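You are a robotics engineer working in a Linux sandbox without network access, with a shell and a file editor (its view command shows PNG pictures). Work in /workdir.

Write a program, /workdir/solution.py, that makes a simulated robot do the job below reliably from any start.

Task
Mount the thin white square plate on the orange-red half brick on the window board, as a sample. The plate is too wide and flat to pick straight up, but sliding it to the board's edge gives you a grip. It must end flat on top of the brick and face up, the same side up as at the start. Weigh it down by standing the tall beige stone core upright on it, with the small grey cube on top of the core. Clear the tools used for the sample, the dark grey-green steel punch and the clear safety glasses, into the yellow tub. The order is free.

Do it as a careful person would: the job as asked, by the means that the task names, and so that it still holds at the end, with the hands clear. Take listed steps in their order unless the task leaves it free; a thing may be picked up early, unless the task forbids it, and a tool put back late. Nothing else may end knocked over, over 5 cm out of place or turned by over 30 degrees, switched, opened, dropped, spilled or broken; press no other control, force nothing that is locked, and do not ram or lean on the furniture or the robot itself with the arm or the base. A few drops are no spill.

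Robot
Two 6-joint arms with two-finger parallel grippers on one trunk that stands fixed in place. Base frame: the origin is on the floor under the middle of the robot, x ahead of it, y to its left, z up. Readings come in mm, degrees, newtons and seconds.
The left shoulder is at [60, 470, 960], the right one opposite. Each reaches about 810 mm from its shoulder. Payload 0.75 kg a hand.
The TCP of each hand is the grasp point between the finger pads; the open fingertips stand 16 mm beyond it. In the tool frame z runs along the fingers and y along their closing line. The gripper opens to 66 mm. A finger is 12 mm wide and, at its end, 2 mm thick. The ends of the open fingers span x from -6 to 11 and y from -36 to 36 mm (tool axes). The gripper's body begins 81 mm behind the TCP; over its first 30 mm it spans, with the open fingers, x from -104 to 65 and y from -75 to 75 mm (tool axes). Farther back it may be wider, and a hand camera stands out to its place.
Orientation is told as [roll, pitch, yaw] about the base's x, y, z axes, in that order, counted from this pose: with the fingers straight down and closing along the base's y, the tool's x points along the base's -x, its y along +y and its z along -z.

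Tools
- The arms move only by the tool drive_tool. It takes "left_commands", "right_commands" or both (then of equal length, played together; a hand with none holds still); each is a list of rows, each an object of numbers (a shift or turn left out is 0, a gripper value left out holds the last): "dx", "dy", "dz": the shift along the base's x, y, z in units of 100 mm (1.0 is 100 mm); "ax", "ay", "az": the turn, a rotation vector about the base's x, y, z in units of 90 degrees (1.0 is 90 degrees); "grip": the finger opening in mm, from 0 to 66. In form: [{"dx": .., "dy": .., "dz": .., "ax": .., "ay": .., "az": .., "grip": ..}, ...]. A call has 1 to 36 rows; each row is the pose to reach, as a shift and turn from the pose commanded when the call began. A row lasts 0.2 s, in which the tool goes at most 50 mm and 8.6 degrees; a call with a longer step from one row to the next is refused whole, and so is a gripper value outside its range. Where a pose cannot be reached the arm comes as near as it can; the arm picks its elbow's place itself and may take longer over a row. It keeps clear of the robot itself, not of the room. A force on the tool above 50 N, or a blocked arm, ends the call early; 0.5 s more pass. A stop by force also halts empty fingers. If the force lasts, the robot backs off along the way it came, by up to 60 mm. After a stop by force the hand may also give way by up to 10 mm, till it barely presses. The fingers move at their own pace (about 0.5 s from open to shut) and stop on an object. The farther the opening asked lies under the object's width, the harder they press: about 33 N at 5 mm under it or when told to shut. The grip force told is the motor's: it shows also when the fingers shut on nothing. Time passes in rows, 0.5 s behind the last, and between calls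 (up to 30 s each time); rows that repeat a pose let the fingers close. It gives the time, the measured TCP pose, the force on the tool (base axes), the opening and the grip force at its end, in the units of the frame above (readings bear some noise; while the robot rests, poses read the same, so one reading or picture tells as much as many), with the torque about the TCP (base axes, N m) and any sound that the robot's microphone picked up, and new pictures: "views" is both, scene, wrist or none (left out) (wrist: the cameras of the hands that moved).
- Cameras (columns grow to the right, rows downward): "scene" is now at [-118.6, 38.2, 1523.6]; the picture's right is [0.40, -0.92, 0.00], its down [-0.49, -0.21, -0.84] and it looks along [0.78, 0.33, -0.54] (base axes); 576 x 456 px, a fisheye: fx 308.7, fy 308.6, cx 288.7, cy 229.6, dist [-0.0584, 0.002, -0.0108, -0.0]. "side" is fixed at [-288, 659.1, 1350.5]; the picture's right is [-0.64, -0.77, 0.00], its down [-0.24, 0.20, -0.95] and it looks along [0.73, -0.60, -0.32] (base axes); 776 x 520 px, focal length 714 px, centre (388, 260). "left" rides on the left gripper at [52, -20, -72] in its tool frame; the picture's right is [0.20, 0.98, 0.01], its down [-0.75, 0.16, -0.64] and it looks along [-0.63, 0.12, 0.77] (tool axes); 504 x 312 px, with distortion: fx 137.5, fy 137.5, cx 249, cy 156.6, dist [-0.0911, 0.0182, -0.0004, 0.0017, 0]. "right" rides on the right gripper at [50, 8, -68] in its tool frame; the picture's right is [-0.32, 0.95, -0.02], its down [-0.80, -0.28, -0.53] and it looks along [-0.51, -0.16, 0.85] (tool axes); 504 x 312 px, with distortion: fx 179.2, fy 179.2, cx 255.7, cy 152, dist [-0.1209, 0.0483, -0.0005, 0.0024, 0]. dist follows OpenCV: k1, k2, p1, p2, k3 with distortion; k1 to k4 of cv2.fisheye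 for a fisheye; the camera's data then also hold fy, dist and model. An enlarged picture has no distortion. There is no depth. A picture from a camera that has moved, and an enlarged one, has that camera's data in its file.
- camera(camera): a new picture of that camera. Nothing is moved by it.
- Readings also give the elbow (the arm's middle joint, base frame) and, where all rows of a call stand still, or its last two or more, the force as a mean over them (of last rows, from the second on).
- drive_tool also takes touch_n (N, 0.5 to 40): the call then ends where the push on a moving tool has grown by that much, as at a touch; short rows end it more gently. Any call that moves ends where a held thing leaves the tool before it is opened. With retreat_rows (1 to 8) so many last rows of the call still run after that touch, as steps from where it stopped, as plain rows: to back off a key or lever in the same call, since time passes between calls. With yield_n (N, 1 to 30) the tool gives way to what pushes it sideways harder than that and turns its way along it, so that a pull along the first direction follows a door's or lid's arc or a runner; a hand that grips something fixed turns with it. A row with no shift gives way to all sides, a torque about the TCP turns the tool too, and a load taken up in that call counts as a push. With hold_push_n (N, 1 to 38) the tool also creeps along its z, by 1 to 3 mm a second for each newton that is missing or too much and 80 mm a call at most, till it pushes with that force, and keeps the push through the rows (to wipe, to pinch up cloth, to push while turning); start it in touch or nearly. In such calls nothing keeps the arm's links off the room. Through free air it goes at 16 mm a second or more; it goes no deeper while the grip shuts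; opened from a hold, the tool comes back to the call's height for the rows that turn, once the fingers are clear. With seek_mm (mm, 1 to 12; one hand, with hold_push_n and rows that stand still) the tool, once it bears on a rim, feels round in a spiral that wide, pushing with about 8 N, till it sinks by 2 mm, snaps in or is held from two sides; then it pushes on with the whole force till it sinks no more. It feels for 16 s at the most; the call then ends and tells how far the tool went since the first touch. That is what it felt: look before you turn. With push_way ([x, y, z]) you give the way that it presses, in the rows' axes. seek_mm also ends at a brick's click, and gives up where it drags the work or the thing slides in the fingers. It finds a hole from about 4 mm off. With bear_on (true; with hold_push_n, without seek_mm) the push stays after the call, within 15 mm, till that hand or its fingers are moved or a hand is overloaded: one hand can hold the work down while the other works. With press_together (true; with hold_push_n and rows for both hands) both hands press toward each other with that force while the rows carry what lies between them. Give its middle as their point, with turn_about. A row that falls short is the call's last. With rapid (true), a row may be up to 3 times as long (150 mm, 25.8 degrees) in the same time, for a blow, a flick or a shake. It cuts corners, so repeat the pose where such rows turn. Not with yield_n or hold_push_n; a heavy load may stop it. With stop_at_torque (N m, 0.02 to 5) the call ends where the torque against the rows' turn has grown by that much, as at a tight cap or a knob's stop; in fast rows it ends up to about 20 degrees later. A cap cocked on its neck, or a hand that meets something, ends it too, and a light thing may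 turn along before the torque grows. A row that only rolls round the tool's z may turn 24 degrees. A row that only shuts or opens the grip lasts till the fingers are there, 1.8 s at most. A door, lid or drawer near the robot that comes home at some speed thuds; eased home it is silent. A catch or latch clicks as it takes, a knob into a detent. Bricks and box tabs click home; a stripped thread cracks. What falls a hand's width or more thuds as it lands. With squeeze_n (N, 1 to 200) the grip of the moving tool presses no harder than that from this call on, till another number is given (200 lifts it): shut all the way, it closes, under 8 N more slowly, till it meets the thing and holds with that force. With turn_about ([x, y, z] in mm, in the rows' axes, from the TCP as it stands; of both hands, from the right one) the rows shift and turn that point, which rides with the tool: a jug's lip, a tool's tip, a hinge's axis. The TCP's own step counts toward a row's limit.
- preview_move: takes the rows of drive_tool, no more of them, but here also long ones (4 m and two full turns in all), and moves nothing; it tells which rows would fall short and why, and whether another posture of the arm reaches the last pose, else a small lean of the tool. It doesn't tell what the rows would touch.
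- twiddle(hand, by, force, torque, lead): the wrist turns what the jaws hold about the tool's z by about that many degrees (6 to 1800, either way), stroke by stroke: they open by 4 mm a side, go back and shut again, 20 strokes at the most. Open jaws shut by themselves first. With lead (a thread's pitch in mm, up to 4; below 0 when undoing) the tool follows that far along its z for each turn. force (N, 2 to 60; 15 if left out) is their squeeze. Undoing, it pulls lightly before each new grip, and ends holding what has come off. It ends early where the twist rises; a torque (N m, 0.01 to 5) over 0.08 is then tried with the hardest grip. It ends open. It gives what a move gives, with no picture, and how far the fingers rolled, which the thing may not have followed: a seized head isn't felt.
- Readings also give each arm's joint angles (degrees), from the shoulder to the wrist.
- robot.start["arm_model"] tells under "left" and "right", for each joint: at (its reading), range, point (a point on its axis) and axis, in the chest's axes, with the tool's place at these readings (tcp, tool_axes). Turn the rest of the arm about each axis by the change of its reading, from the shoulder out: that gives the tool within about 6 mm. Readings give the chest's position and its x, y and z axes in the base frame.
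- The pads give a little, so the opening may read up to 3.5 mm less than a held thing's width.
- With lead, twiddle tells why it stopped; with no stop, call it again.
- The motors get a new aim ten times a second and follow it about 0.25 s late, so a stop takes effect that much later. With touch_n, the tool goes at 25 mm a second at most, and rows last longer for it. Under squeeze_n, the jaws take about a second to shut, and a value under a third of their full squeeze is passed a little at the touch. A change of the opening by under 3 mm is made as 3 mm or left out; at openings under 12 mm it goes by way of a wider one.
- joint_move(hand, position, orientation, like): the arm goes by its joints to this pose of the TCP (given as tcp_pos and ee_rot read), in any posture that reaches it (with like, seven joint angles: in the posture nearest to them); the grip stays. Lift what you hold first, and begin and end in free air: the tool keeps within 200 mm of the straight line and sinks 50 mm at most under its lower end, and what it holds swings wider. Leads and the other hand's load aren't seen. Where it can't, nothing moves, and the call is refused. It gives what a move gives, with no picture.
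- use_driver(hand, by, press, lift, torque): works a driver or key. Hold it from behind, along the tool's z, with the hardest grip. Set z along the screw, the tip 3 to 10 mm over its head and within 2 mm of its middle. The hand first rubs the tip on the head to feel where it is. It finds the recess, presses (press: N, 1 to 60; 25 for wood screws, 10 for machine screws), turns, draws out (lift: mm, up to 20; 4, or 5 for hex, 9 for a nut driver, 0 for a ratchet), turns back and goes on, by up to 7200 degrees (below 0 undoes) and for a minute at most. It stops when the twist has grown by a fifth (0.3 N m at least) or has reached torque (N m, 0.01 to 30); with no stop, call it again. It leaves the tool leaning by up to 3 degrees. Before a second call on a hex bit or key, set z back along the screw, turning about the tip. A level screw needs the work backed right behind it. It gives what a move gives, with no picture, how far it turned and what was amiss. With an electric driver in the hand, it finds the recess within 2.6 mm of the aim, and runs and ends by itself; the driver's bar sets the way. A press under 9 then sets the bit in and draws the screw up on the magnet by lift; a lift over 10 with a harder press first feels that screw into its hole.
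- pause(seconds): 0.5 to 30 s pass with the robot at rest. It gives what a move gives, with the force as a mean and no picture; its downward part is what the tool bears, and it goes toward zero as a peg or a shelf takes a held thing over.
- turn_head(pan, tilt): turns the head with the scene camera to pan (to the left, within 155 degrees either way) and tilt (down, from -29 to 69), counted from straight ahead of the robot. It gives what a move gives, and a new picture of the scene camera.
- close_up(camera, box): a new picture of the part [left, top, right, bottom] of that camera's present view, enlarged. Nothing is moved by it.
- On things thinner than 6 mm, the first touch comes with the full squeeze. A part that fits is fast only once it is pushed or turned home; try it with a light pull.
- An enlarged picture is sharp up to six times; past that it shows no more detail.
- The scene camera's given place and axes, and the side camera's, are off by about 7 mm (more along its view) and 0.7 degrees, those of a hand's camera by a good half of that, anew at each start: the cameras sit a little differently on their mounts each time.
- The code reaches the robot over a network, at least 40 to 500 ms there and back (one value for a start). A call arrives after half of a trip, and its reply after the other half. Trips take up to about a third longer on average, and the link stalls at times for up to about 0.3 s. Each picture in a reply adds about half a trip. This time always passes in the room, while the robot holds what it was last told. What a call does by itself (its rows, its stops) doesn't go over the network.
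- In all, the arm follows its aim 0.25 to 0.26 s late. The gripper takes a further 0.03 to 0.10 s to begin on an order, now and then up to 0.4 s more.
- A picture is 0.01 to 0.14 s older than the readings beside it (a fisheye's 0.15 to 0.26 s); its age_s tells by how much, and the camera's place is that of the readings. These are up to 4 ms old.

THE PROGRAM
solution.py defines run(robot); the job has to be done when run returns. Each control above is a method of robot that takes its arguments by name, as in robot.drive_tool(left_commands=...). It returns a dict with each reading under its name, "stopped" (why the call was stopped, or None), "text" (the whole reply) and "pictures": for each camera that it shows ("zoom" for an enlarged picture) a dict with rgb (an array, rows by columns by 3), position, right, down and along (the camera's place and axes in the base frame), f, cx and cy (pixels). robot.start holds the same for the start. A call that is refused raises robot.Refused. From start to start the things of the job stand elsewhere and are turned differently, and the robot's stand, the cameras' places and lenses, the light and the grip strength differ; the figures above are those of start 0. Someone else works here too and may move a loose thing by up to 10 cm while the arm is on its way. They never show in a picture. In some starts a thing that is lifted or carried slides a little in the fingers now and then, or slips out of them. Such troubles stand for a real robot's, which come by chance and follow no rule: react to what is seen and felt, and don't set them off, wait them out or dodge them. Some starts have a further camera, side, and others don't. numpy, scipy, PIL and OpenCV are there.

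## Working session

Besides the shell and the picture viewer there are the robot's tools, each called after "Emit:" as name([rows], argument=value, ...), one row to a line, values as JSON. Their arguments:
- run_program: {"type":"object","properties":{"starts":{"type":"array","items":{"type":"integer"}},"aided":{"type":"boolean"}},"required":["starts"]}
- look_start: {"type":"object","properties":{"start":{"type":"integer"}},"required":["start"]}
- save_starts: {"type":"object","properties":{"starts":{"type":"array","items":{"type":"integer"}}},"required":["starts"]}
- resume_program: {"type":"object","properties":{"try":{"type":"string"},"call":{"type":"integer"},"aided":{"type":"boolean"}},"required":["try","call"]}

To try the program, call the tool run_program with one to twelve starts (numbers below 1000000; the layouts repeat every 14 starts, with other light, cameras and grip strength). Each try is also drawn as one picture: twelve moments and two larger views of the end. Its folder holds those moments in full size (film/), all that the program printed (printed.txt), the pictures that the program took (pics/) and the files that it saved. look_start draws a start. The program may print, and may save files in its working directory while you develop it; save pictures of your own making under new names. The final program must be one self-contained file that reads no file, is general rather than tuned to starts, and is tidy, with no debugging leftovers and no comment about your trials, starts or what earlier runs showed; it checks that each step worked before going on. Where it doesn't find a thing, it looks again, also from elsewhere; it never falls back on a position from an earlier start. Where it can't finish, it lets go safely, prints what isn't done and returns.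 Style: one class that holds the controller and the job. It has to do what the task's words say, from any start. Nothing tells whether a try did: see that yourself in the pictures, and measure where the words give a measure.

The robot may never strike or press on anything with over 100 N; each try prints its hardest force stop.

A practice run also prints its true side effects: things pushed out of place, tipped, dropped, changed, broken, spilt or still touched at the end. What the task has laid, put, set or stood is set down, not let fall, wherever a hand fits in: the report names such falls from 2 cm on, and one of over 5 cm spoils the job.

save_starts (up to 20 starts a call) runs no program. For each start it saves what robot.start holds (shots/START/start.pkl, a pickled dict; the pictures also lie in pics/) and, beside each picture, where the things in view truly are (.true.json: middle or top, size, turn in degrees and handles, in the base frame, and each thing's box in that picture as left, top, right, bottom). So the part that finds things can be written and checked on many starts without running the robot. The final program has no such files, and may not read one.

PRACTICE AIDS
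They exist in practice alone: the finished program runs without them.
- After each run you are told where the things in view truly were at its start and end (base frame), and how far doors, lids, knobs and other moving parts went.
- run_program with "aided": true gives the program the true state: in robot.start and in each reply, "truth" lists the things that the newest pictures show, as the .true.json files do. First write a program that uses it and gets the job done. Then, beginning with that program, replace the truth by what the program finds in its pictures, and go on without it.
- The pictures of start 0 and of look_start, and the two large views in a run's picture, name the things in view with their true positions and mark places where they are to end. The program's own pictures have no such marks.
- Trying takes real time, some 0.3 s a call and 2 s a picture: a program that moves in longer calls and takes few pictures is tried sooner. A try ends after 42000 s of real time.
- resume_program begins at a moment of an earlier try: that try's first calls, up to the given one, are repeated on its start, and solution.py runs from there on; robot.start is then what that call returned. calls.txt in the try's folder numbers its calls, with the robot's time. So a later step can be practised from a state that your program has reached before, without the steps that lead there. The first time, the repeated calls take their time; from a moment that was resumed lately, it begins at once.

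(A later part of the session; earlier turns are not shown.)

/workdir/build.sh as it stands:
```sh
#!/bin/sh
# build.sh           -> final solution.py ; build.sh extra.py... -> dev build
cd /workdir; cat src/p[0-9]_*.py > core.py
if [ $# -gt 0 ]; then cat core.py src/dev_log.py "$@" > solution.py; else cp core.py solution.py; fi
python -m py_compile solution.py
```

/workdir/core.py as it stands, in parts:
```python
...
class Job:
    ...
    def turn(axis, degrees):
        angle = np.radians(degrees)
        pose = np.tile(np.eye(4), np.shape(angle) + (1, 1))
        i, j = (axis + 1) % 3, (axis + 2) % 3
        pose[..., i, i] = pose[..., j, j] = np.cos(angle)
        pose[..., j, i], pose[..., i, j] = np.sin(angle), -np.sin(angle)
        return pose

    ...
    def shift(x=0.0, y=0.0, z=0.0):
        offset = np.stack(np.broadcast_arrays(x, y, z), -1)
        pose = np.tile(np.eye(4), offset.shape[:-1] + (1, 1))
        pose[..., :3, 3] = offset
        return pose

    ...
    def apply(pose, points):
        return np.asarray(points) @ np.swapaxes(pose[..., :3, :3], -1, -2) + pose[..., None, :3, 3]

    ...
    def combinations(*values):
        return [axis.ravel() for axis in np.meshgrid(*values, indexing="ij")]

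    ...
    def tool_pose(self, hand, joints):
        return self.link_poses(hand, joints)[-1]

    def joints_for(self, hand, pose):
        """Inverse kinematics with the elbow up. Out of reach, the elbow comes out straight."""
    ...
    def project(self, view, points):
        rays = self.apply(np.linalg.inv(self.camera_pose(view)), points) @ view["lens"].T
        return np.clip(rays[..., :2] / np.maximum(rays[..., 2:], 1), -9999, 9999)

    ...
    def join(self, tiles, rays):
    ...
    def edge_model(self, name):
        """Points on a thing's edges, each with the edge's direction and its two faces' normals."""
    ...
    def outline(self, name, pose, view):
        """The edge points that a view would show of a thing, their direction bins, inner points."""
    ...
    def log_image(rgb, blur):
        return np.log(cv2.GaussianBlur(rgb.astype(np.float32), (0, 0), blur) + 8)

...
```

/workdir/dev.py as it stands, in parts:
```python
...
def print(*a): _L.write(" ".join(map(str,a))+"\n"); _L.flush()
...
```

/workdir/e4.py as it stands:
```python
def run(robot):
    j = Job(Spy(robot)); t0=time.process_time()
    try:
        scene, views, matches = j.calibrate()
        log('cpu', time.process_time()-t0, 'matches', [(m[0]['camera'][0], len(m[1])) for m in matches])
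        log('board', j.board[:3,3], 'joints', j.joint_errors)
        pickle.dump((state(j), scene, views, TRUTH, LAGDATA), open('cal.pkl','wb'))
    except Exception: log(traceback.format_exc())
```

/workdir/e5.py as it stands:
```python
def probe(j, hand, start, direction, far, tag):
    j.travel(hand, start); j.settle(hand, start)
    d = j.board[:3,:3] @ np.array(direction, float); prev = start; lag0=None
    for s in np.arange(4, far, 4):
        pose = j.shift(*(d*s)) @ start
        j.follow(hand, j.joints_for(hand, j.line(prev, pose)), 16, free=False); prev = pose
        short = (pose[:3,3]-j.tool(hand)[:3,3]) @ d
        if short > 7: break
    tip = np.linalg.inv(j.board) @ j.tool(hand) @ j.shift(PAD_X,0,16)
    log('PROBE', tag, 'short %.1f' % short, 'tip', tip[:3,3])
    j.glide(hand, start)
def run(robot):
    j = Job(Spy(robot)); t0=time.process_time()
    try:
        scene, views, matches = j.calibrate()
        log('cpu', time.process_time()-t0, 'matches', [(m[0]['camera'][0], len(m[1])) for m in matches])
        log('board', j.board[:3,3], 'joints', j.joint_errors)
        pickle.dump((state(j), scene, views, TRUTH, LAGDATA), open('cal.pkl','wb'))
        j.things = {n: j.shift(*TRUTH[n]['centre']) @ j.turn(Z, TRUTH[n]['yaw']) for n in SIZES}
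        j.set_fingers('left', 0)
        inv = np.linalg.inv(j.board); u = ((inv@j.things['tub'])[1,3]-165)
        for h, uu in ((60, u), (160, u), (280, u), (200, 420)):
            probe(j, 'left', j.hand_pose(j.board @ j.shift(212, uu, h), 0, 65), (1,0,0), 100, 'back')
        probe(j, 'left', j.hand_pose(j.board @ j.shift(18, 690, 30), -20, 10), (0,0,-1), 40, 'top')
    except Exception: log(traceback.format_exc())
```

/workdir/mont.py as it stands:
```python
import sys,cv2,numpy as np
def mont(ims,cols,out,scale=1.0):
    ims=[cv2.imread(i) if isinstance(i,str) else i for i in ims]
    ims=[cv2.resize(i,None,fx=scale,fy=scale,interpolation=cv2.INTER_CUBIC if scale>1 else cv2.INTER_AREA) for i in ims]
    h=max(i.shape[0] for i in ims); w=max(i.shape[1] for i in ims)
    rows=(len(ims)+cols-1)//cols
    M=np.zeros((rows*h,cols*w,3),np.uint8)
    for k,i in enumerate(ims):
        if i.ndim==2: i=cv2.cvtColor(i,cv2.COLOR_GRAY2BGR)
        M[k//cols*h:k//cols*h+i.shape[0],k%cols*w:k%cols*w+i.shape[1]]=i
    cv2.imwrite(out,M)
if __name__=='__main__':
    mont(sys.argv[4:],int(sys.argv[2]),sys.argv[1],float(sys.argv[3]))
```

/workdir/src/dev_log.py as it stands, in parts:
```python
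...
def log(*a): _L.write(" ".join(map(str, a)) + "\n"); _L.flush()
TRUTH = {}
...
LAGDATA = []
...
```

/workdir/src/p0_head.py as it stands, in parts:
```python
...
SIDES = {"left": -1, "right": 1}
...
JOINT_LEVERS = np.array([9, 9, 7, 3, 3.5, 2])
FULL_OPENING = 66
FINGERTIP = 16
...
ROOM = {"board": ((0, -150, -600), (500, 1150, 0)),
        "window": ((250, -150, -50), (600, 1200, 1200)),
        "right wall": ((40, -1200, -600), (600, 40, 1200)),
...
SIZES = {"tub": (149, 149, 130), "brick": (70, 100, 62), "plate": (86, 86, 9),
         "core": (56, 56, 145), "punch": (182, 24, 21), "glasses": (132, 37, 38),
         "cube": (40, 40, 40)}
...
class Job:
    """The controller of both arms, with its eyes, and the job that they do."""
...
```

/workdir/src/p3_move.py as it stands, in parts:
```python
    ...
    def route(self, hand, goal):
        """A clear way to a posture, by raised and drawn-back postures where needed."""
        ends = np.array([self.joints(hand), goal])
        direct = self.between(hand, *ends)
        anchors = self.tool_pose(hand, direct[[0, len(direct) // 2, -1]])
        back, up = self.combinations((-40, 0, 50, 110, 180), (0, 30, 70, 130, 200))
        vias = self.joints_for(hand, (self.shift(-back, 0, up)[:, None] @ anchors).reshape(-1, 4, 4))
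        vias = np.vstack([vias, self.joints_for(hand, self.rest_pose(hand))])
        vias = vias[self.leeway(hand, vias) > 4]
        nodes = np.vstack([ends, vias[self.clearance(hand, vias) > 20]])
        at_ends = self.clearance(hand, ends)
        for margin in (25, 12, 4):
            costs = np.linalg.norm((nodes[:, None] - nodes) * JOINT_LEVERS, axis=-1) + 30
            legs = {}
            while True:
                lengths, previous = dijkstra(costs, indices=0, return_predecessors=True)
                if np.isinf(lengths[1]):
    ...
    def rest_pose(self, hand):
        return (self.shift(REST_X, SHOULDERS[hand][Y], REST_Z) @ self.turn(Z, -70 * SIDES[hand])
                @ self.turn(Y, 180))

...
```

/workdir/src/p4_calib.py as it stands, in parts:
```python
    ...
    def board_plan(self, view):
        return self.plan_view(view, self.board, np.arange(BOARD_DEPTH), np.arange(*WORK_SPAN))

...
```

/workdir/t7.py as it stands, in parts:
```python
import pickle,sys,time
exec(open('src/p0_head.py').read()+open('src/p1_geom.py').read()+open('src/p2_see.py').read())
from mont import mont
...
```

```bash
cd /workdir && tail -32 runs/009_start21/log.txt | cut -c1-200 | grep -v File; tail -14 runs/009_start25/log.txt | cut -c1-200| grep -v File; tail -10 runs/009_start20/log.txt | cut -c1-200| grep -v File
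```

```text
   58 t171 l to [212.  518.1  60. ] err [-0.  -0.7  6.6] rot 0.6 q [  34   14  123 -120   34  139] F [ 9 -9 -8] w 0.0
   59 t172 l to [212.  518.1  60. ] err [ 0.3 -0.2  0.5] rot 0.1 q [  34   15  123 -120   34  140] F [ 2 -2  6] w 0.0
   60 t174 l* to [216.  518.1  60. ] err [ 1.5 -0.1  2. ] rot 0.2 q [  34   15  122 -119   34  139] F [-14   6   2] w 0.0
   61 t175 l* to [220.  518.1  60. ] err [ 1.4 -0.   3.2] rot 0.3 q [  33   15  121 -120   34  139] F [-13   8   2] w 0.0
   62 t176 l* to [224.  518.1  60. ] err [1.1 0.4 2.9] rot 0.3 q [  33   16  121 -120   33  139] F [-13   6   3] w 0.0
   63 t177 l* to [228.  518.1  60. ] err [1.2 0.5 2.8] rot 0.2 q [  33   16  120 -120   33  138] F [-13   6   3] w 0.0
   64 t178 l* to [232.  518.1  60. ] err [ 1.2 -0.6  3.3] rot 0.3 q [  32   17  119 -120   32  138] F [-13   8   2] w 0.0
   65 t180 l* to [236.  518.1  60. ] err [ 1.  -0.   3.2] rot 0.3 q [  32   17  118 -120   32  138] F [-15   6   2] w 0.0
   66 t181 l* to [240.  518.1  60. ] err [ 0.6 -0.2  1.9] rot 0.3 q [  32   18  117 -120   32  138] F [-13   5   4] w 0.0
   67 t182 l* to [244.  518.1  60. ] err [-2.5 -0.   1.9] rot 0.1 q [  32   18  117 -119   32  137] F [-30  12   4] w 0.0
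  # 68 drive_tool STOPPED stopped in row 3 (left hand): the force on the tool passed its limit at 50 N (the readings are from after the stop); the commanded pose is now the measured one
  # 68 stops so far: 1, the hardest at 50 N | stopped in row 3 (left hand): the force on the tool passed its limit at 50 N (the readings are from after the stop); the commanded pose is now the measure
Traceback (most recent call last):
<run_path>.Job.Setback: the left arm was stopped: stopped in row 3 (left hand): the force on the tool passed its limit at 50 N (the readings are from after the stop); the commanded pose is now the mea

    ~~~~~~~~^^^^^^^^^^^^^^^^^^^^^^^^^^^^^^^^^^^^^^^^^^^^^^^^^^^^^^^^^^^^^^
    _follow(self, hand, path, pace, free)
    ~~~~~~~^^^^^^^^^^^^^^^^^^^^^^^^^^^^^^
    self.send(hand, self.tool_pose(hand, np.array(aims + aims[-1:])))
    ~~~~~~~~~^^^^^^^^^^^^^^^^^^^^^^^^^^^^^^^^^^^^^^^^^^^^^^^^^^^^^^^^
    self.drive(hand, rows, **options)
    ~~~~~~~~~~^^^^^^^^^^^^^^^^^^^^^^^
    raise self.Setback(f"the {hand} arm was stopped: {self.reading['stopped']}")
<run_path>.Job.Setback: the left arm was stopped: stopped in row 3 (left hand): the force on the tool passed its limit at 50 N (the readings are from after the stop); the commanded pose is now the mea

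    self.travel(hand, self.rest_pose(hand))
    ~~~~~~~~~~~^^^^^^^^^^^^^^^^^^^^^^^^^^^^
    for leg in self.route(hand, self.joints_for(hand, pose)):
               ~~~~~~~~~~^^^^^^^^^^^^^^^^^^^^^^^^^^^^^^^^^^^
    raise self.Setback(f"the {hand} arm has no clear way")
<run_path>.Job.Setback: the right arm has no clear way
```

```bash
cd /workdir && grep -B3 STOPPED runs/009_start25/log.txt | cut -c1-150; python - <<'EOF'
s=open('src/p3_move.py').read()
s=s.replace('''        vias = np.vstack([vias, self.joints_for(hand, self.rest_pose(hand))])
''','''        if hand not in self.held:
            folded = np.tile(FOLDED, (16, 1))
            folded[:, 0], folded[:, 5] = self.combinations((*ends[:, 0], 45, 80), (*ends[:, 5], 0, 120))
            vias = np.vstack([vias, folded])
''')
s=s.replace("by raised and drawn-back postures where needed","by raised, drawn-back or folded postures where needed")
open('src/p3_move.py','w').write(s)
s=open('src/p0_head.py').read()
s=s.replace("FULL_OPENING = 66","FOLDED = np.array([0.0, -35, 100, 0, 105, 0])\nFULL_OPENING = 66").replace('"window": ((250,','"window": ((257,')
open('src/p0_head.py','w').write(s)
s=open('e5.py').read()
s=s.replace("np.arange(4, far, 4)","np.arange(2.5, far, 2.5)").replace("short > 7","short > 2.5").replace("((60, u), (160, u), (280, u), (200, 420))","((140, u), (280, 450))").replace("j.shift(212, uu, h)","j.shift(228, uu, h)")
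open('e5.py','w').write(s)
s=open('src/dev_log.py').read()
s+='''def tb(): log(''.join(l for l in traceback.format_exc().splitlines(True) if not l.strip().startswith(('~', '^'))))
'''
open('src/dev_log.py','w').write(s)
EOF
sed -i 's/log(traceback.format_exc())/tb()/' e4.py e5.py; ./build.sh e5.py
```

```text
   64 t183 l* to [236.  535.3  60. ] err [-0.8 -0.8  1.5] rot 0.2 q [  37   31   96 -104   29  121] F [-15  10   3] w 0.0
   65 t184 l* to [240.  535.3  60. ] err [-0.4 -1.   2.2] rot 0.3 q [  36   31   95 -104   29  120] F [-15   9   3] w 0.0
   66 t186 l* to [244.  535.3  60. ] err [-3.2 -0.7  1.7] rot 0.2 q [  36   31   95 -103   29  120] F [-31  16   7] w 0.0
  # 67 drive_tool STOPPED stopped in row 3 (left hand): the force on the tool passed its limit at 50 N (the readings are from after the stop); the com
```

Emit:
run_program(starts=[20,22,26], aided=true)

```text
start 20: the program ran to its end; ended at 219 s after 91 calls; force stops 0; side effects: none; picture: runs/010_start20/film.png
truly, at the start (base frame, mm): safety glasses middle [286.0, 203.0, 884.0], turned -87.0 degrees; rinsing tub middle [402.0, 402.0, 930.0], turned 82.0 degrees; masonry punch middle [370.0, 221.0, 875.0], turned -82.0 degrees; blank face plate middle [365.0, 51.0, 870.0], turned 76.0 degrees; half brick middle [350.0, -81.0, 896.0], turned -55.0 degrees; stone core middle [477.0, -25.0, 938.0], turned -134.0 degrees; cement mortar cube middle [473.0, 127.0, 885.0], turned -126.0 degrees; long batten middle [302.0, -1007.0, 978.0], turned -85.0 degrees; yellow card middle [260.0, 501.0, 866.0], its own corners [[232.0, 526.0, 865.0], [237.0, 471.0, 865.0], [287.0, 475.0, 865.0], [282.0, 530.0, 865.0]], 100% lying open; front window right casement middle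 [595.0, 64.0, 1447.0], turned to 0.0 degrees (shut 0.0, open 75.0)
truly, at the end (base frame, mm): safety glasses middle [286.0, 203.0, 884.0], turned -87.0 degrees; rinsing tub middle [402.0, 402.0, 930.0], turned 82.0 degrees; masonry punch middle [370.0, 221.0, 875.0], turned -82.0 degrees; blank face plate middle [365.0, 51.0, 870.0], turned 76.0 degrees; half brick middle [350.0, -81.0, 896.0], turned -55.0 degrees; stone core middle [477.0, -25.0, 938.0], turned -134.0 degrees; cement mortar cube middle [473.0, 127.0, 885.0], turned -126.0 degrees; yellow card middle [260.0, 501.0, 866.0], its own corners [[232.0, 526.0, 865.0], [237.0, 471.0, 865.0], [287.0, 475.0, 865.0], [282.0, 530.0, 865.0]], 100% lying open; laser level power button middle [267.0, 653.0, 907.0], slid to -0.0 (shut 0.0, open 3.0); laser level middle [334.0, 642.0, 986.0], turned -99.0 degrees; offcut of red cord middle [297.0, 759.0, 870.0]
truly, parts that move: front window right casement turns from 0 (shut) to 75 (open) degrees: 0 at the start, 0 to 0 on the way, 0 at the end; laser level head turns from 0 (shut) to 360 (open) degrees: 0 at the start, 0 to 0 on the way, 0 at the end; laser level power button slides from 0 (shut) to 3 (open) mm: -0 at the start, -0 to -0 on the way, -0 at the end; front window left casement turns from 0 (shut) to 75 (open) degrees: 0 at the start, 0 to 0 on the way, 0 at the end

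start 22: the program ran to its end; ended at 196 s after 77 calls; force stops 1, the hardest at 63 N; side effects: safety glasses is still touched; picture: runs/010_start22/film.png
truly, at the start (base frame, mm): safety glasses middle [312.0, 450.0, 877.0], turned 97.0 degrees; rinsing tub middle [451.0, 496.0, 923.0], turned -92.0 degrees; masonry punch middle [395.0, 318.0, 868.0], turned -68.0 degrees; blank face plate middle [383.0, 144.0, 862.0], turned -90.0 degrees; half brick middle [315.0, 29.0, 889.0], turned -3.0 degrees; stone core middle [401.0, 9.0, 930.0], turned 16.0 degrees; cement mortar cube middle [516.0, 210.0, 878.0], turned -92.0 degrees; long batten middle [182.0, -881.0, 971.0], turned -93.0 degrees; front window right casement middle [618.0, 141.0, 1440.0], turned to 0.0 degrees (shut 0.0, open 75.0)
truly, at the end (base frame, mm): safety glasses middle [318.0, 457.0, 877.0], turned 97.0 degrees; rinsing tub middle [451.0, 496.0, 923.0], turned -92.0 degrees; masonry punch middle [395.0, 318.0, 868.0], turned -68.0 degrees; blank face plate middle [383.0, 144.0, 862.0], turned -90.0 degrees; half brick middle [315.0, 29.0, 889.0], turned -3.0 degrees; stone core middle [401.0, 9.0, 930.0], turned 16.0 degrees; cement mortar cube middle [516.0, 210.0, 878.0], turned -92.0 degrees; yellow card middle [346.0, 618.0, 859.0], its own corners [[322.0, 647.0, 858.0], [319.0, 592.0, 858.0], [369.0, 590.0, 858.0], [372.0, 645.0, 858.0]], 100% lying open; laser level middle [439.0, 749.0, 978.0], turned -107.0 degrees; laser level head middle [443.0, 747.0, 1013.0], turned to 0.0 degrees (shut 0.0, open 360.0); offcut of red cord middle [412.0, 862.0, 863.0]
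truly, parts that move: front window right casement turns from 0 (shut) to 75 (open) degrees: 0 at the start, 0 to 0 on the way, 0 at the end; laser level head turns from 0 (shut) to 360 (open) degrees: 0 at the start, 0 to 0 on the way, 0 at the end; laser level power button slides from 0 (shut) to 3 (open) mm: -0 at the start, -0 to -0 on the way, -0 at the end; front window left casement turns from 0 (shut) to 75 (open) degrees: 0 at the start, 0 to 0 on the way, 0 at the end

start 26: the program ran to its end; ended at 234 s after 91 calls; force stops 0; side effects: none; picture: runs/010_start26/film.png
truly, at the start (base frame, mm): safety glasses middle [364.0, 93.0, 881.0], turned 96.0 degrees; rinsing tub middle [507.0, 348.0, 927.0], turned -109.0 degrees; masonry punch middle [432.0, 142.0, 873.0], turned -81.0 degrees; blank face plate middle [492.0, -38.0, 867.0], turned -10.0 degrees; half brick middle [401.0, -154.0, 893.0], turned 75.0 degrees; stone core middle [517.0, -176.0, 935.0], turned 109.0 degrees; cement mortar cube middle [505.0, 189.0, 882.0], turned 150.0 degrees; scrap of red barrier tape middle [434.0, -249.0, 868.0], its own corners [[355.0, -236.0, 862.0], [363.0, -287.0, 866.0], [514.0, -262.0, 864.0], [506.0, -213.0, 862.0]], 81% lying open
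truly, at the end (base frame, mm): safety glasses middle [364.0, 93.0, 881.0], turned 96.0 degrees; rinsing tub middle [508.0, 348.0, 927.0], turned -109.0 degrees; masonry punch middle [432.0, 142.0, 873.0], turned -81.0 degrees; blank face plate middle [492.0, -38.0, 867.0], turned -10.0 degrees; half brick middle [401.0, -154.0, 893.0], turned 75.0 degrees; stone core middle [517.0, -176.0, 935.0], turned 109.0 degrees; cement mortar cube middle [505.0, 189.0, 882.0], turned 150.0 degrees; yellow card middle [398.0, 442.0, 863.0], its own corners [[376.0, 471.0, 862.0], [371.0, 416.0, 862.0], [421.0, 412.0, 862.0], [425.0, 467.0, 862.0]], 100% lying open; laser level middle [495.0, 569.0, 983.0], turned -109.0 degrees; laser level head middle [500.0, 567.0, 1017.0], turned to 0.0 degrees (shut 0.0, open 360.0); offcut of red cord middle [506.0, 670.0, 867.0]; scrap of red barrier tape middle [434.0, -249.0, 868.0], its own corners [[355.0, -236.0, 862.0], [363.0, -287.0, 866.0], [514.0, -262.0, 864.0], [506.0, -213.0, 862.0]], 81% lying open
truly, parts that move: laser level head turns from 0 (shut) to 360 (open) degrees: 0 at the start, 0 to 0 on the way, 0 at the end; laser level power button slides from 0 (shut) to 3 (open) mm: -0 at the start, -0 to -0 on the way, -0 at the end; front window left casement turns from 0 (shut) to 75 (open) degrees: 0 at the start, 0 to 0 on the way, 0 at the end; front window right casement turns from 0 (shut) to 75 (open) degrees: 0 at the start, 0 to 0 on the way, 0 at the end
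```

```bash
cd /workdir && grep -h PROBE runs/010*/log.txt; tail -9 runs/010_start20/log.txt | cut -c1-150; grep -B3 -m1 STOPPED runs/010_start22/log.txt | cut -c1-150
```

```text
PROBE back short 4.3 tip [254.5 525.3 133.2]
PROBE back short 3.2 tip [253.2 450.9 269.7]
PROBE top short 3.9 tip [ 19.5 690.2   0.2]
PROBE back short 3.3 tip [253.2 514.8 132. ]
PROBE back short 2.8 tip [251.2 448.9 273.1]
PROBE back short 2.8 tip [253.5 546.1 130.3]
PROBE back short 3.1 tip [253.3 449.8 269.8]
PROBE top short 4.5 tip [ 19.1 690.6   0.8]
   84 t210 l* to [ 18.  690.   27.5] err [-1.3  0.7 -1.5] rot 0.4 q [ 26 -27 150  -3  47  12] F [10 -4  1] w 0.0
   85 t211 l* to [ 18. 690.  25.] err [-0.4  1.6 -0.5] rot 0.4 q [ 26 -27 151  -3  46  12] F [ 1 -3  6] w 0.0
   86 t212 l* to [ 18.  690.   22.5] err [ 0.9 -0.5  0.8] rot 0.7 q [ 26 -26 151  -3  45  12] F [-6  3  2] w 0.0
   87 t214 l* to [ 18. 690.  20.] err [-0.7  0.6 -0.1] rot 0.5 q [ 26 -26 151  -3  44  12] F [-1 -1  7] w 0.0
   88 t215 l* to [ 18.  690.   17.5] err [-0.5  0.5  0.4] rot 0.3 q [ 26 -25 151  -3  44  12] F [-9  4  1] w 0.0
   89 t216 l* to [ 18. 690.  15.] err [0.8 0.3 1.5] rot 0.5 q [ 26 -25 152  -3  43  12] F [ 1 -3 22] w 0.0
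   90 t217 l* to [ 18.  690.   12.5] err [1.  0.4 3.9] rot 0.7 q [ 26 -25 152  -3  43  13] F [-5  4 38] w 0.0
PROBE top short 3.9 tip [ 19.5 690.2   0.2]
   91 t219 l to [ 18. 690.  30.] err [-2.9  1.7 -2.9] rot 0.8 q [ 26 -27 150  -3  48  13] F [  2  -4 -11] w 0.0
PROBE back short 2.8 tip [251.2 448.9 273.1]
   75 t190 l to [228. 450. 280.] err [-1.3  2.  -2.2] rot 0.6 q [ 36  -4 101 -56  36  65] F [16 -9  4] w 0.0
   76 t194 l to [ 44.3 628.2 193.9] err [0.2 0.1 0.9] rot 0.5 q [ 17 -33 127 -21  60  10] F [11 -3  1] w 0.0
  # 77 drive_tool STOPPED stopped in row 10 (left hand): the force on the tool passed its limit at 63 N (the readings are from after the stop); the co
```

```bash
cd /workdir && sed -i 's/"window": ((257,/"window": ((254,/' src/p0_head.py
./build.sh e4.py; cat > off.py <<'EOF'
import pickle,time,glob,sys
from core import *
from mont import mont
np.set_printoptions(precision=1,suppress=True,linewidth=170)
_M={}
def job(st):
    j=Job.__new__(Job); j.__dict__.update(st)
    if not _M: _M.update({n:j.edge_model(n) for n in SIZES})
    j.edge_models=_M; return j
def load(d):
    st,scene,views,T,lag=pickle.load(open(d,'rb')); j=job(st)
    return j,scene,views,{n:j.shift(*T[n]['centre'])@j.turn(Z,T[n]['yaw']) for n in SIZES}
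CALS=sorted(glob.glob('runs/*/cal.pkl'))
def draw(j,v,things,col=(0,255,0),out=None):
    if out is None: out=v['rgb'][:,:,::-1].copy(); out[~v['seen']]//=2
    for n,p in things.items():
        for u in j.project(v,j.outline(n,p,v)[0]): cv2.circle(out,(int(u[0]*8),int(u[1]*8)),5,col,-1,cv2.LINE_AA,3)
    return out
EOF
python - <<'EOF'
from off import *
j,scene,views,T=load('runs/008_start5/cal.pkl')
print(scene['rgb'].shape,scene['lens'][0,0])
mont([draw(j,v,T) for v in views[::2][:6]],3,'v/b.png')
mont([cv2.resize(scene['rgb'][:,:,::-1],None,fx=.8,fy=.8,interpolation=cv2.INTER_AREA),cv2.imread('v/b.png')],1,'v/a.png')
for c in CALS:
    j,scene,views,T=load(c); print(c[5:-8],' '.join(n[:3]+str((np.linalg.inv(j.board)@p)[:2,3].round().astype(int)) for n,p in T.items()))
EOF
```

```text
(778, 2059, 3) 1100.0
007_start0 tub[161 697] bri[ 51 235] pla[194 333] cor[221 211] pun[ 98 500] gla[ 31 441] cub[182 560]
007_start3 tub[136 718] bri[ 41 199] pla[ 70 339] cor[195 215] pun[107 534] gla[ 51 492] cub[222 449]
008_start14 tub[161 695] bri[ 49 233] pla[192 331] cor[219 208] pun[ 97 498] gla[ 29 440] cub[181 558]
008_start15 tub[150 696] bri[ 37 247] pla[ 37 375] cor[156 284] pun[ 78 543] gla[ 22 555] cub[187 438]
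008_start16 tub[158 655] bri[ 48 218] pla[161 320] cor[156 209] pun[ 85 488] gla[ 35 553] cub[216 429]
008_start18 tub[166 663] bri[ 50 214] pla[116 340] cor[167 244] pun[120 499] gla[ 45 552] cub[214 526]
008_start19 tub[165 672] bri[ 72 232] pla[161 344] cor[161 225] pun[105 505] gla[ 41 502] cub[183 440]
008_start5 tub[166 672] bri[ 73 232] pla[161 344] cor[161 225] pun[105 505] gla[ 41 502] cub[184 440]
009_start21 tub[162 683] bri[ 43 207] pla[179 337] cor[182 246] pun[107 500] gla[ 38 464] cub[222 487]
009_start25 tub[131 700] bri[ 53 240] pla[182 312] cor[213 218] pun[114 472] gla[ 23 542] cub[197 425]
010_start20 tub[175 692] bri[ 83 215] pla[109 345] cor[214 260] pun[128 514] gla[ 43 503] cub[223 412]
010_start22 tub[152 681] bri[ 42 208] pla[103 326] cor[128 192] pun[106 501] gla[ 15 628] cub[232 399]
010_start26 tub[161 712] bri[ 98 203] pla[178 326] cor[215 191] pun[104 500] gla[ 40 446] cub[172 553]
```

View /workdir/v/a.png

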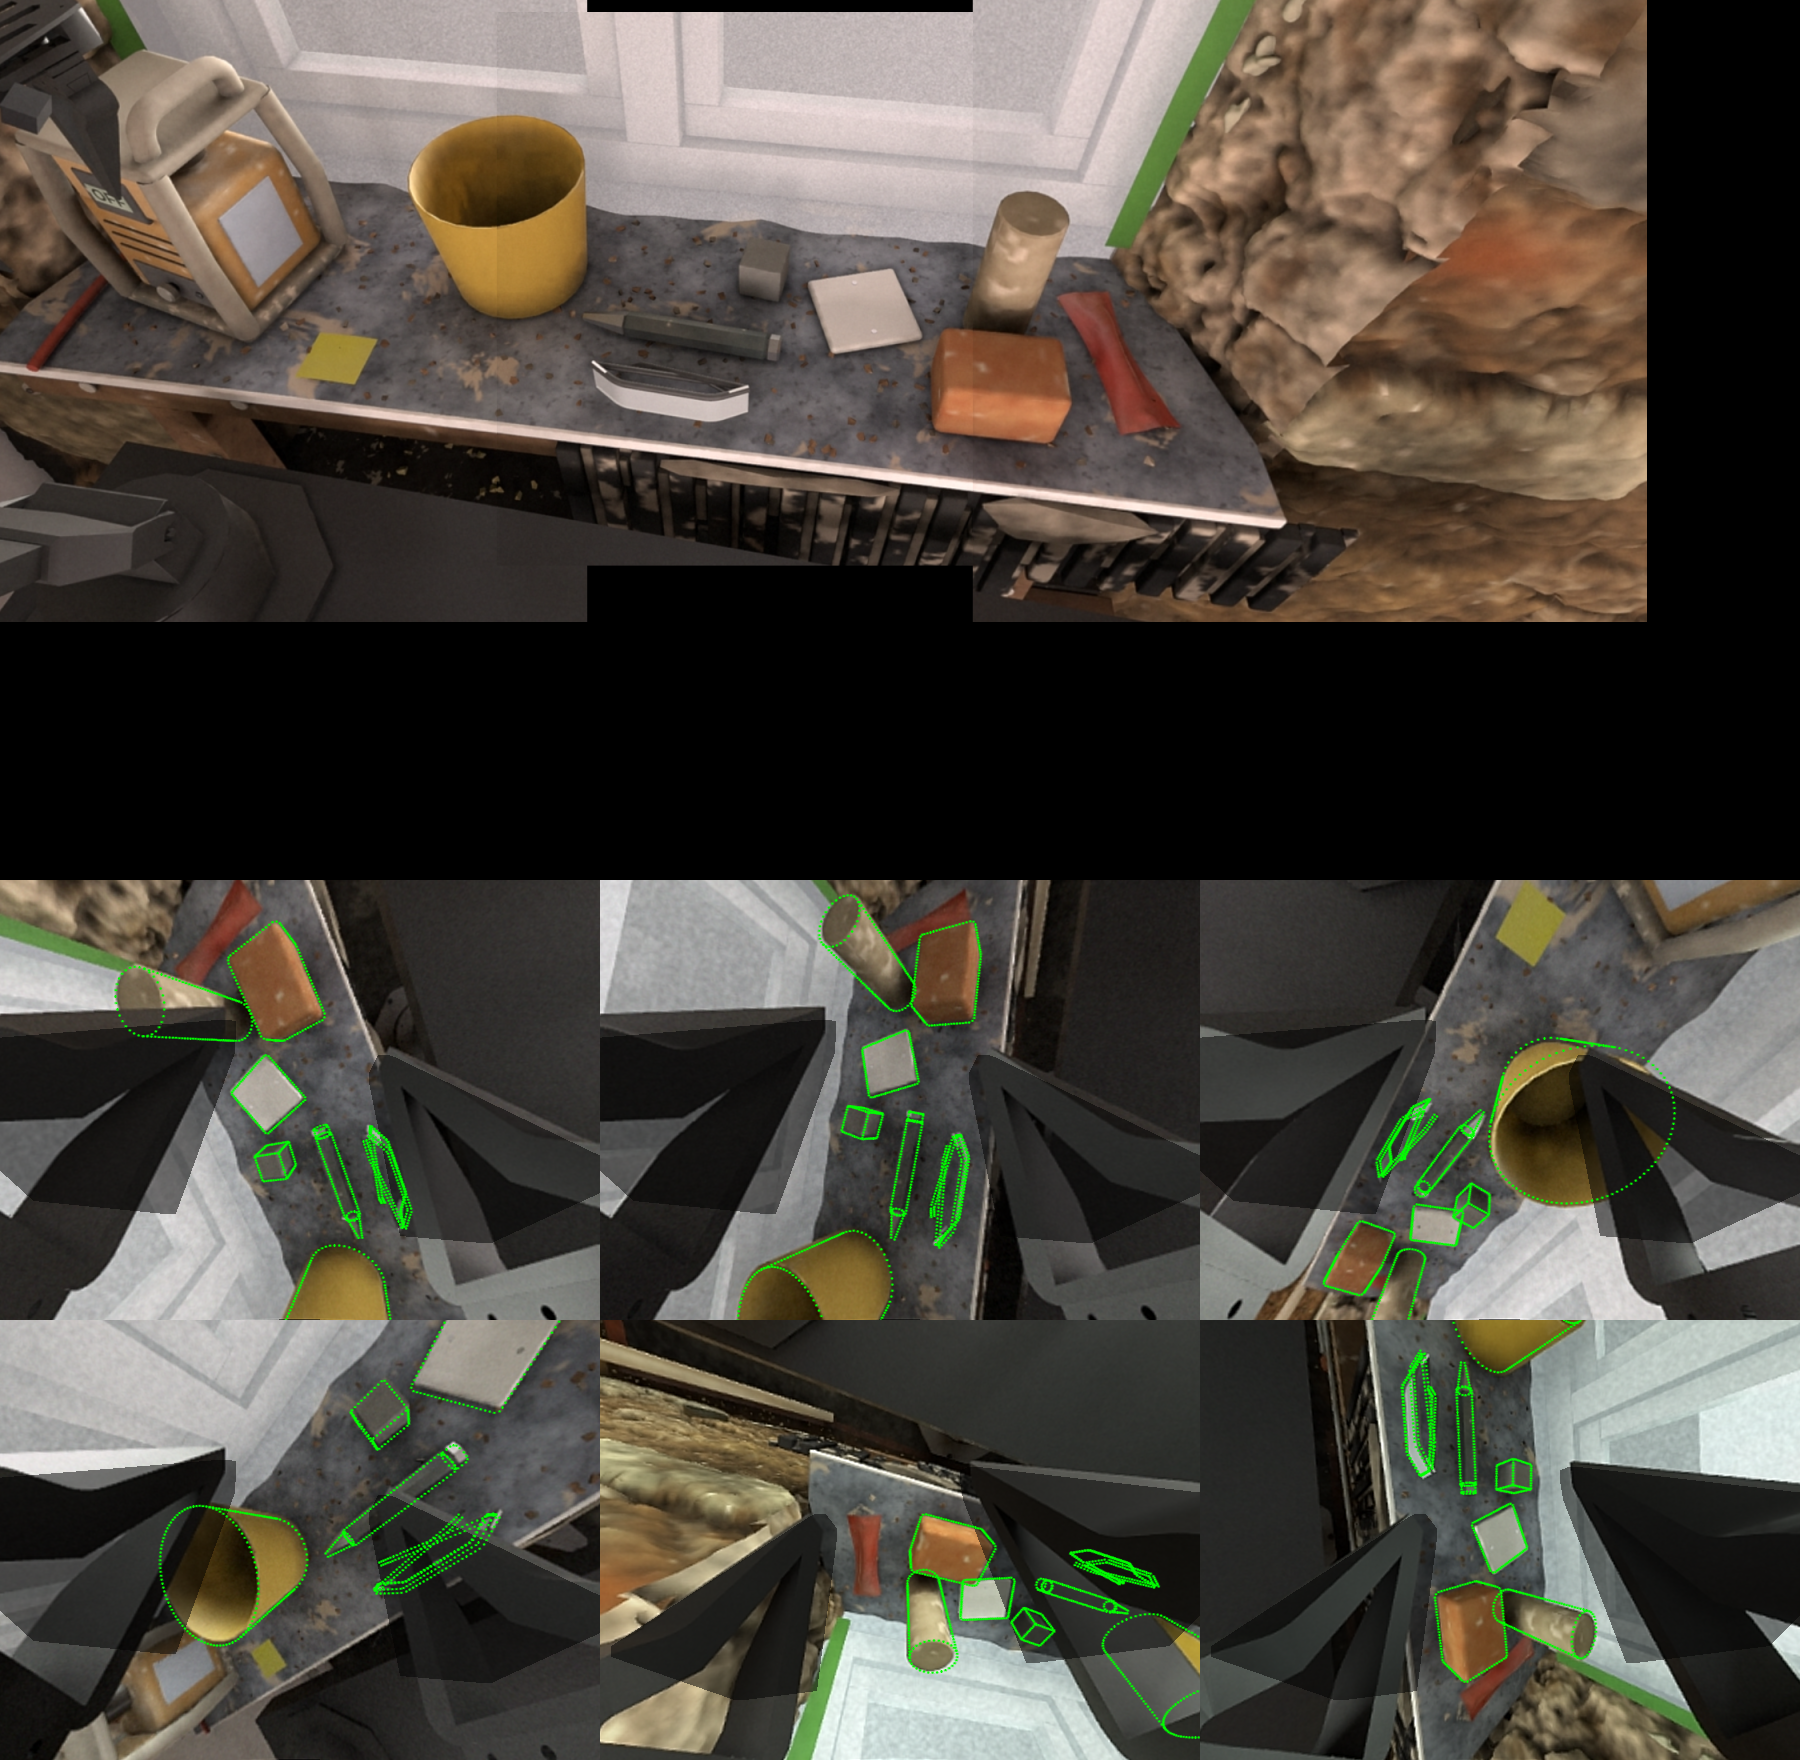

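```bash
cd /workdir && python - <<'EOF'
from off import *
ims=[]
for c in ['runs/008_start5/cal.pkl','runs/008_start16/cal.pkl']:
    j,scene,views,T=load(c)
    for h in SIDES:
        vs=[v for v in views if v['camera']==h]; m=np.mean([v['rgb'] for v in vs],0); m=np.clip((m/255)**0.7*300,0,255).astype(np.uint8)
        v=vs[0]; tool=j.tool_pose(h,v['joints']+j.joint_errors[h])
        for s in (-1,1):
            z,x=np.meshgrid(np.arange(25,-60,-.2),np.arange(-35,35,.2),indexing='ij')
            px=j.project(v,j.apply(tool,np.dstack([x,np.full_like(x,s*33),z]))).astype(np.float32)
            im=cv2.remap(m,px,None,cv2.INTER_CUBIC)[:,:,::-1].copy()
            for xx in range(-30,31,10):
                for zz in (16,0,-20,-40): cv2.circle(im,(int((xx+35)*5),int((25-zz)*5)),2,(0,0,255) if xx==0 else (0,255,0),-1)
            ims.append(im)
mont(ims,4,'v/a.png')
EOF
```

```text
(no output)
```

View /workdir/v/a.png

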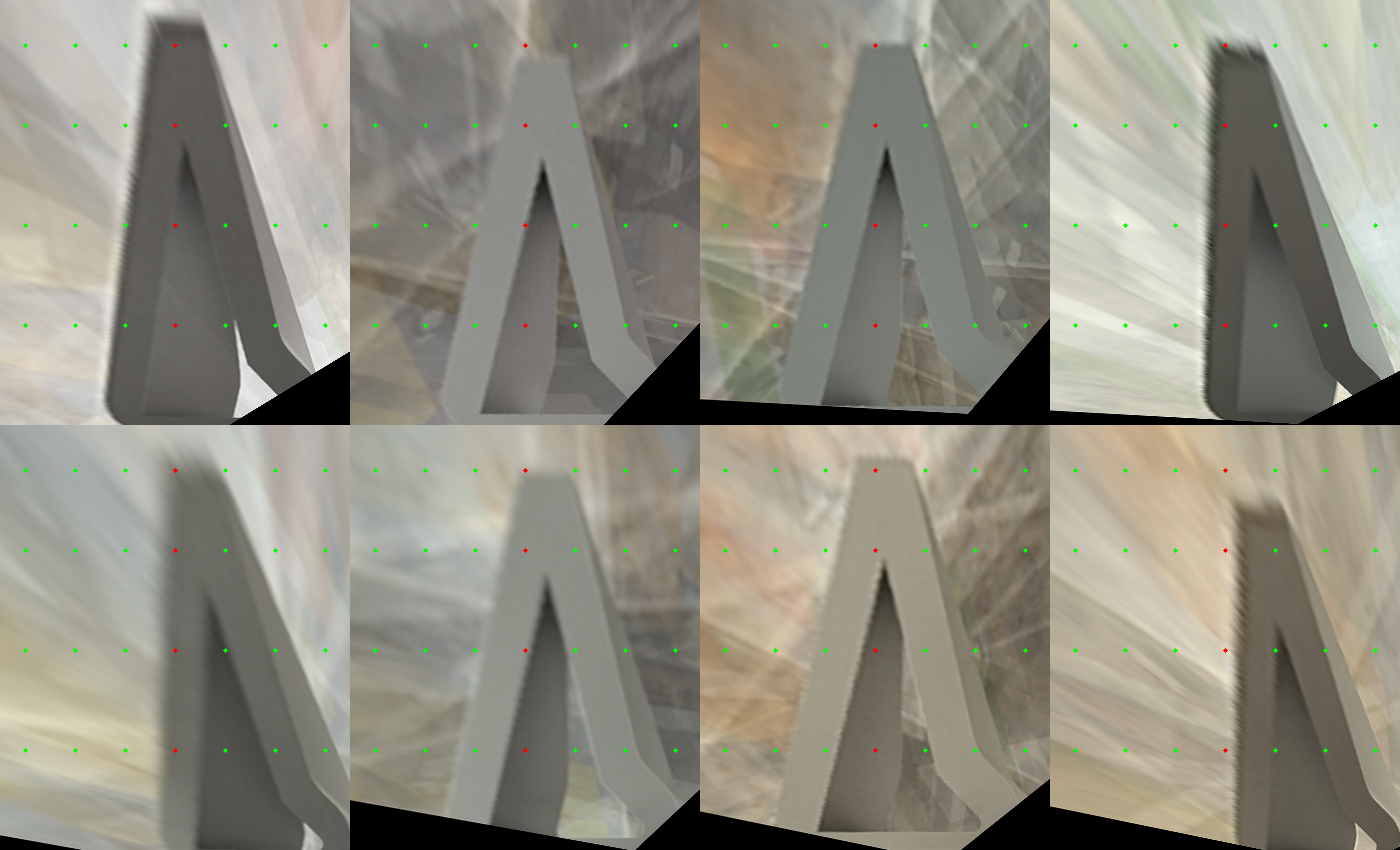

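```bash
cd /workdir && cat > t9.py <<'EOF'
from off import *
np.set_printoptions(precision=2)
D={n:[] for n in SIZES}
for c in CALS:
    j,scene,views,T=load(c)
    for cam in ('scene','left','right'):
        vs=[v for v in views+[scene] if v['camera']==cam]; B=[]
        for v in vs:
            p,s=j.board_plan(v); B.append(np.median(j.log_image(p,1)[s],0))
        B=np.array(B); b=np.median(B,0)
        if c==CALS[3]: print(cam,b,np.std(B[:,1]),np.std(B[:,0]-B[:,1]))
        for n in SIZES:
            L=[]
            for v in vs:
                px=j.project(v,j.outline(n,T[n],v)[2]).astype(int); H,W=v['seen'].shape
                if px.min()<0 or px[:,0].max()>=W or px[:,1].max()>=H or not v['seen'][px[:,1],px[:,0]].all(): continue
                l=(j.log_image(v['rgb'],1.5)-b)[px[:,1],px[:,0]]; L.append(np.median(np.c_[l[:,0]-l[:,1],l[:,2]-l[:,1],l[:,1]],0))
            if L: D[n].append(np.median(L,0))
for n in D: print(n,len(D[n]),np.mean(D[n],0),np.std(D[n],0),np.min(D[n],0),np.max(D[n],0))
EOF
python t9.py
```

```text
scene [4.79 4.71 4.66] 0.0 0.0
left [4.51 4.49 4.37] 0.09281078 0.03565752
right [4.68 4.6  4.61] 0.11525105 0.010161444
tub 33 [ 0.15 -0.66  0.04] [0.03 0.1  0.19] [ 0.09 -0.91 -0.36] [ 0.24 -0.45  0.34]
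brick 38 [ 0.35 -0.33  0.06] [0.03 0.06 0.12] [ 0.26 -0.47 -0.18] [ 0.42 -0.17  0.39]
plate 39 [-0.03  0.07  0.69] [0.04 0.05 0.12] [-0.13 -0.01  0.33] [0.08 0.21 0.9 ]
core 39 [ 0.08 -0.14  0.11] [0.03 0.04 0.15] [ 0.02 -0.23 -0.19] [ 0.13 -0.03  0.49]
punch 38 [-0.08  0.04 -0.2 ] [0.03 0.03 0.12] [-0.15 -0.03 -0.48] [-0.03  0.1   0.16]
glasses 39 [-0.06  0.1   0.26] [0.02 0.03 0.2 ] [-0.1   0.02 -0.16] [-0.03  0.16  0.77]
cube 38 [-0.03  0.02 -0.04] [0.02 0.03 0.14] [-0.08 -0.05 -0.37] [0.01 0.1  0.21]
```

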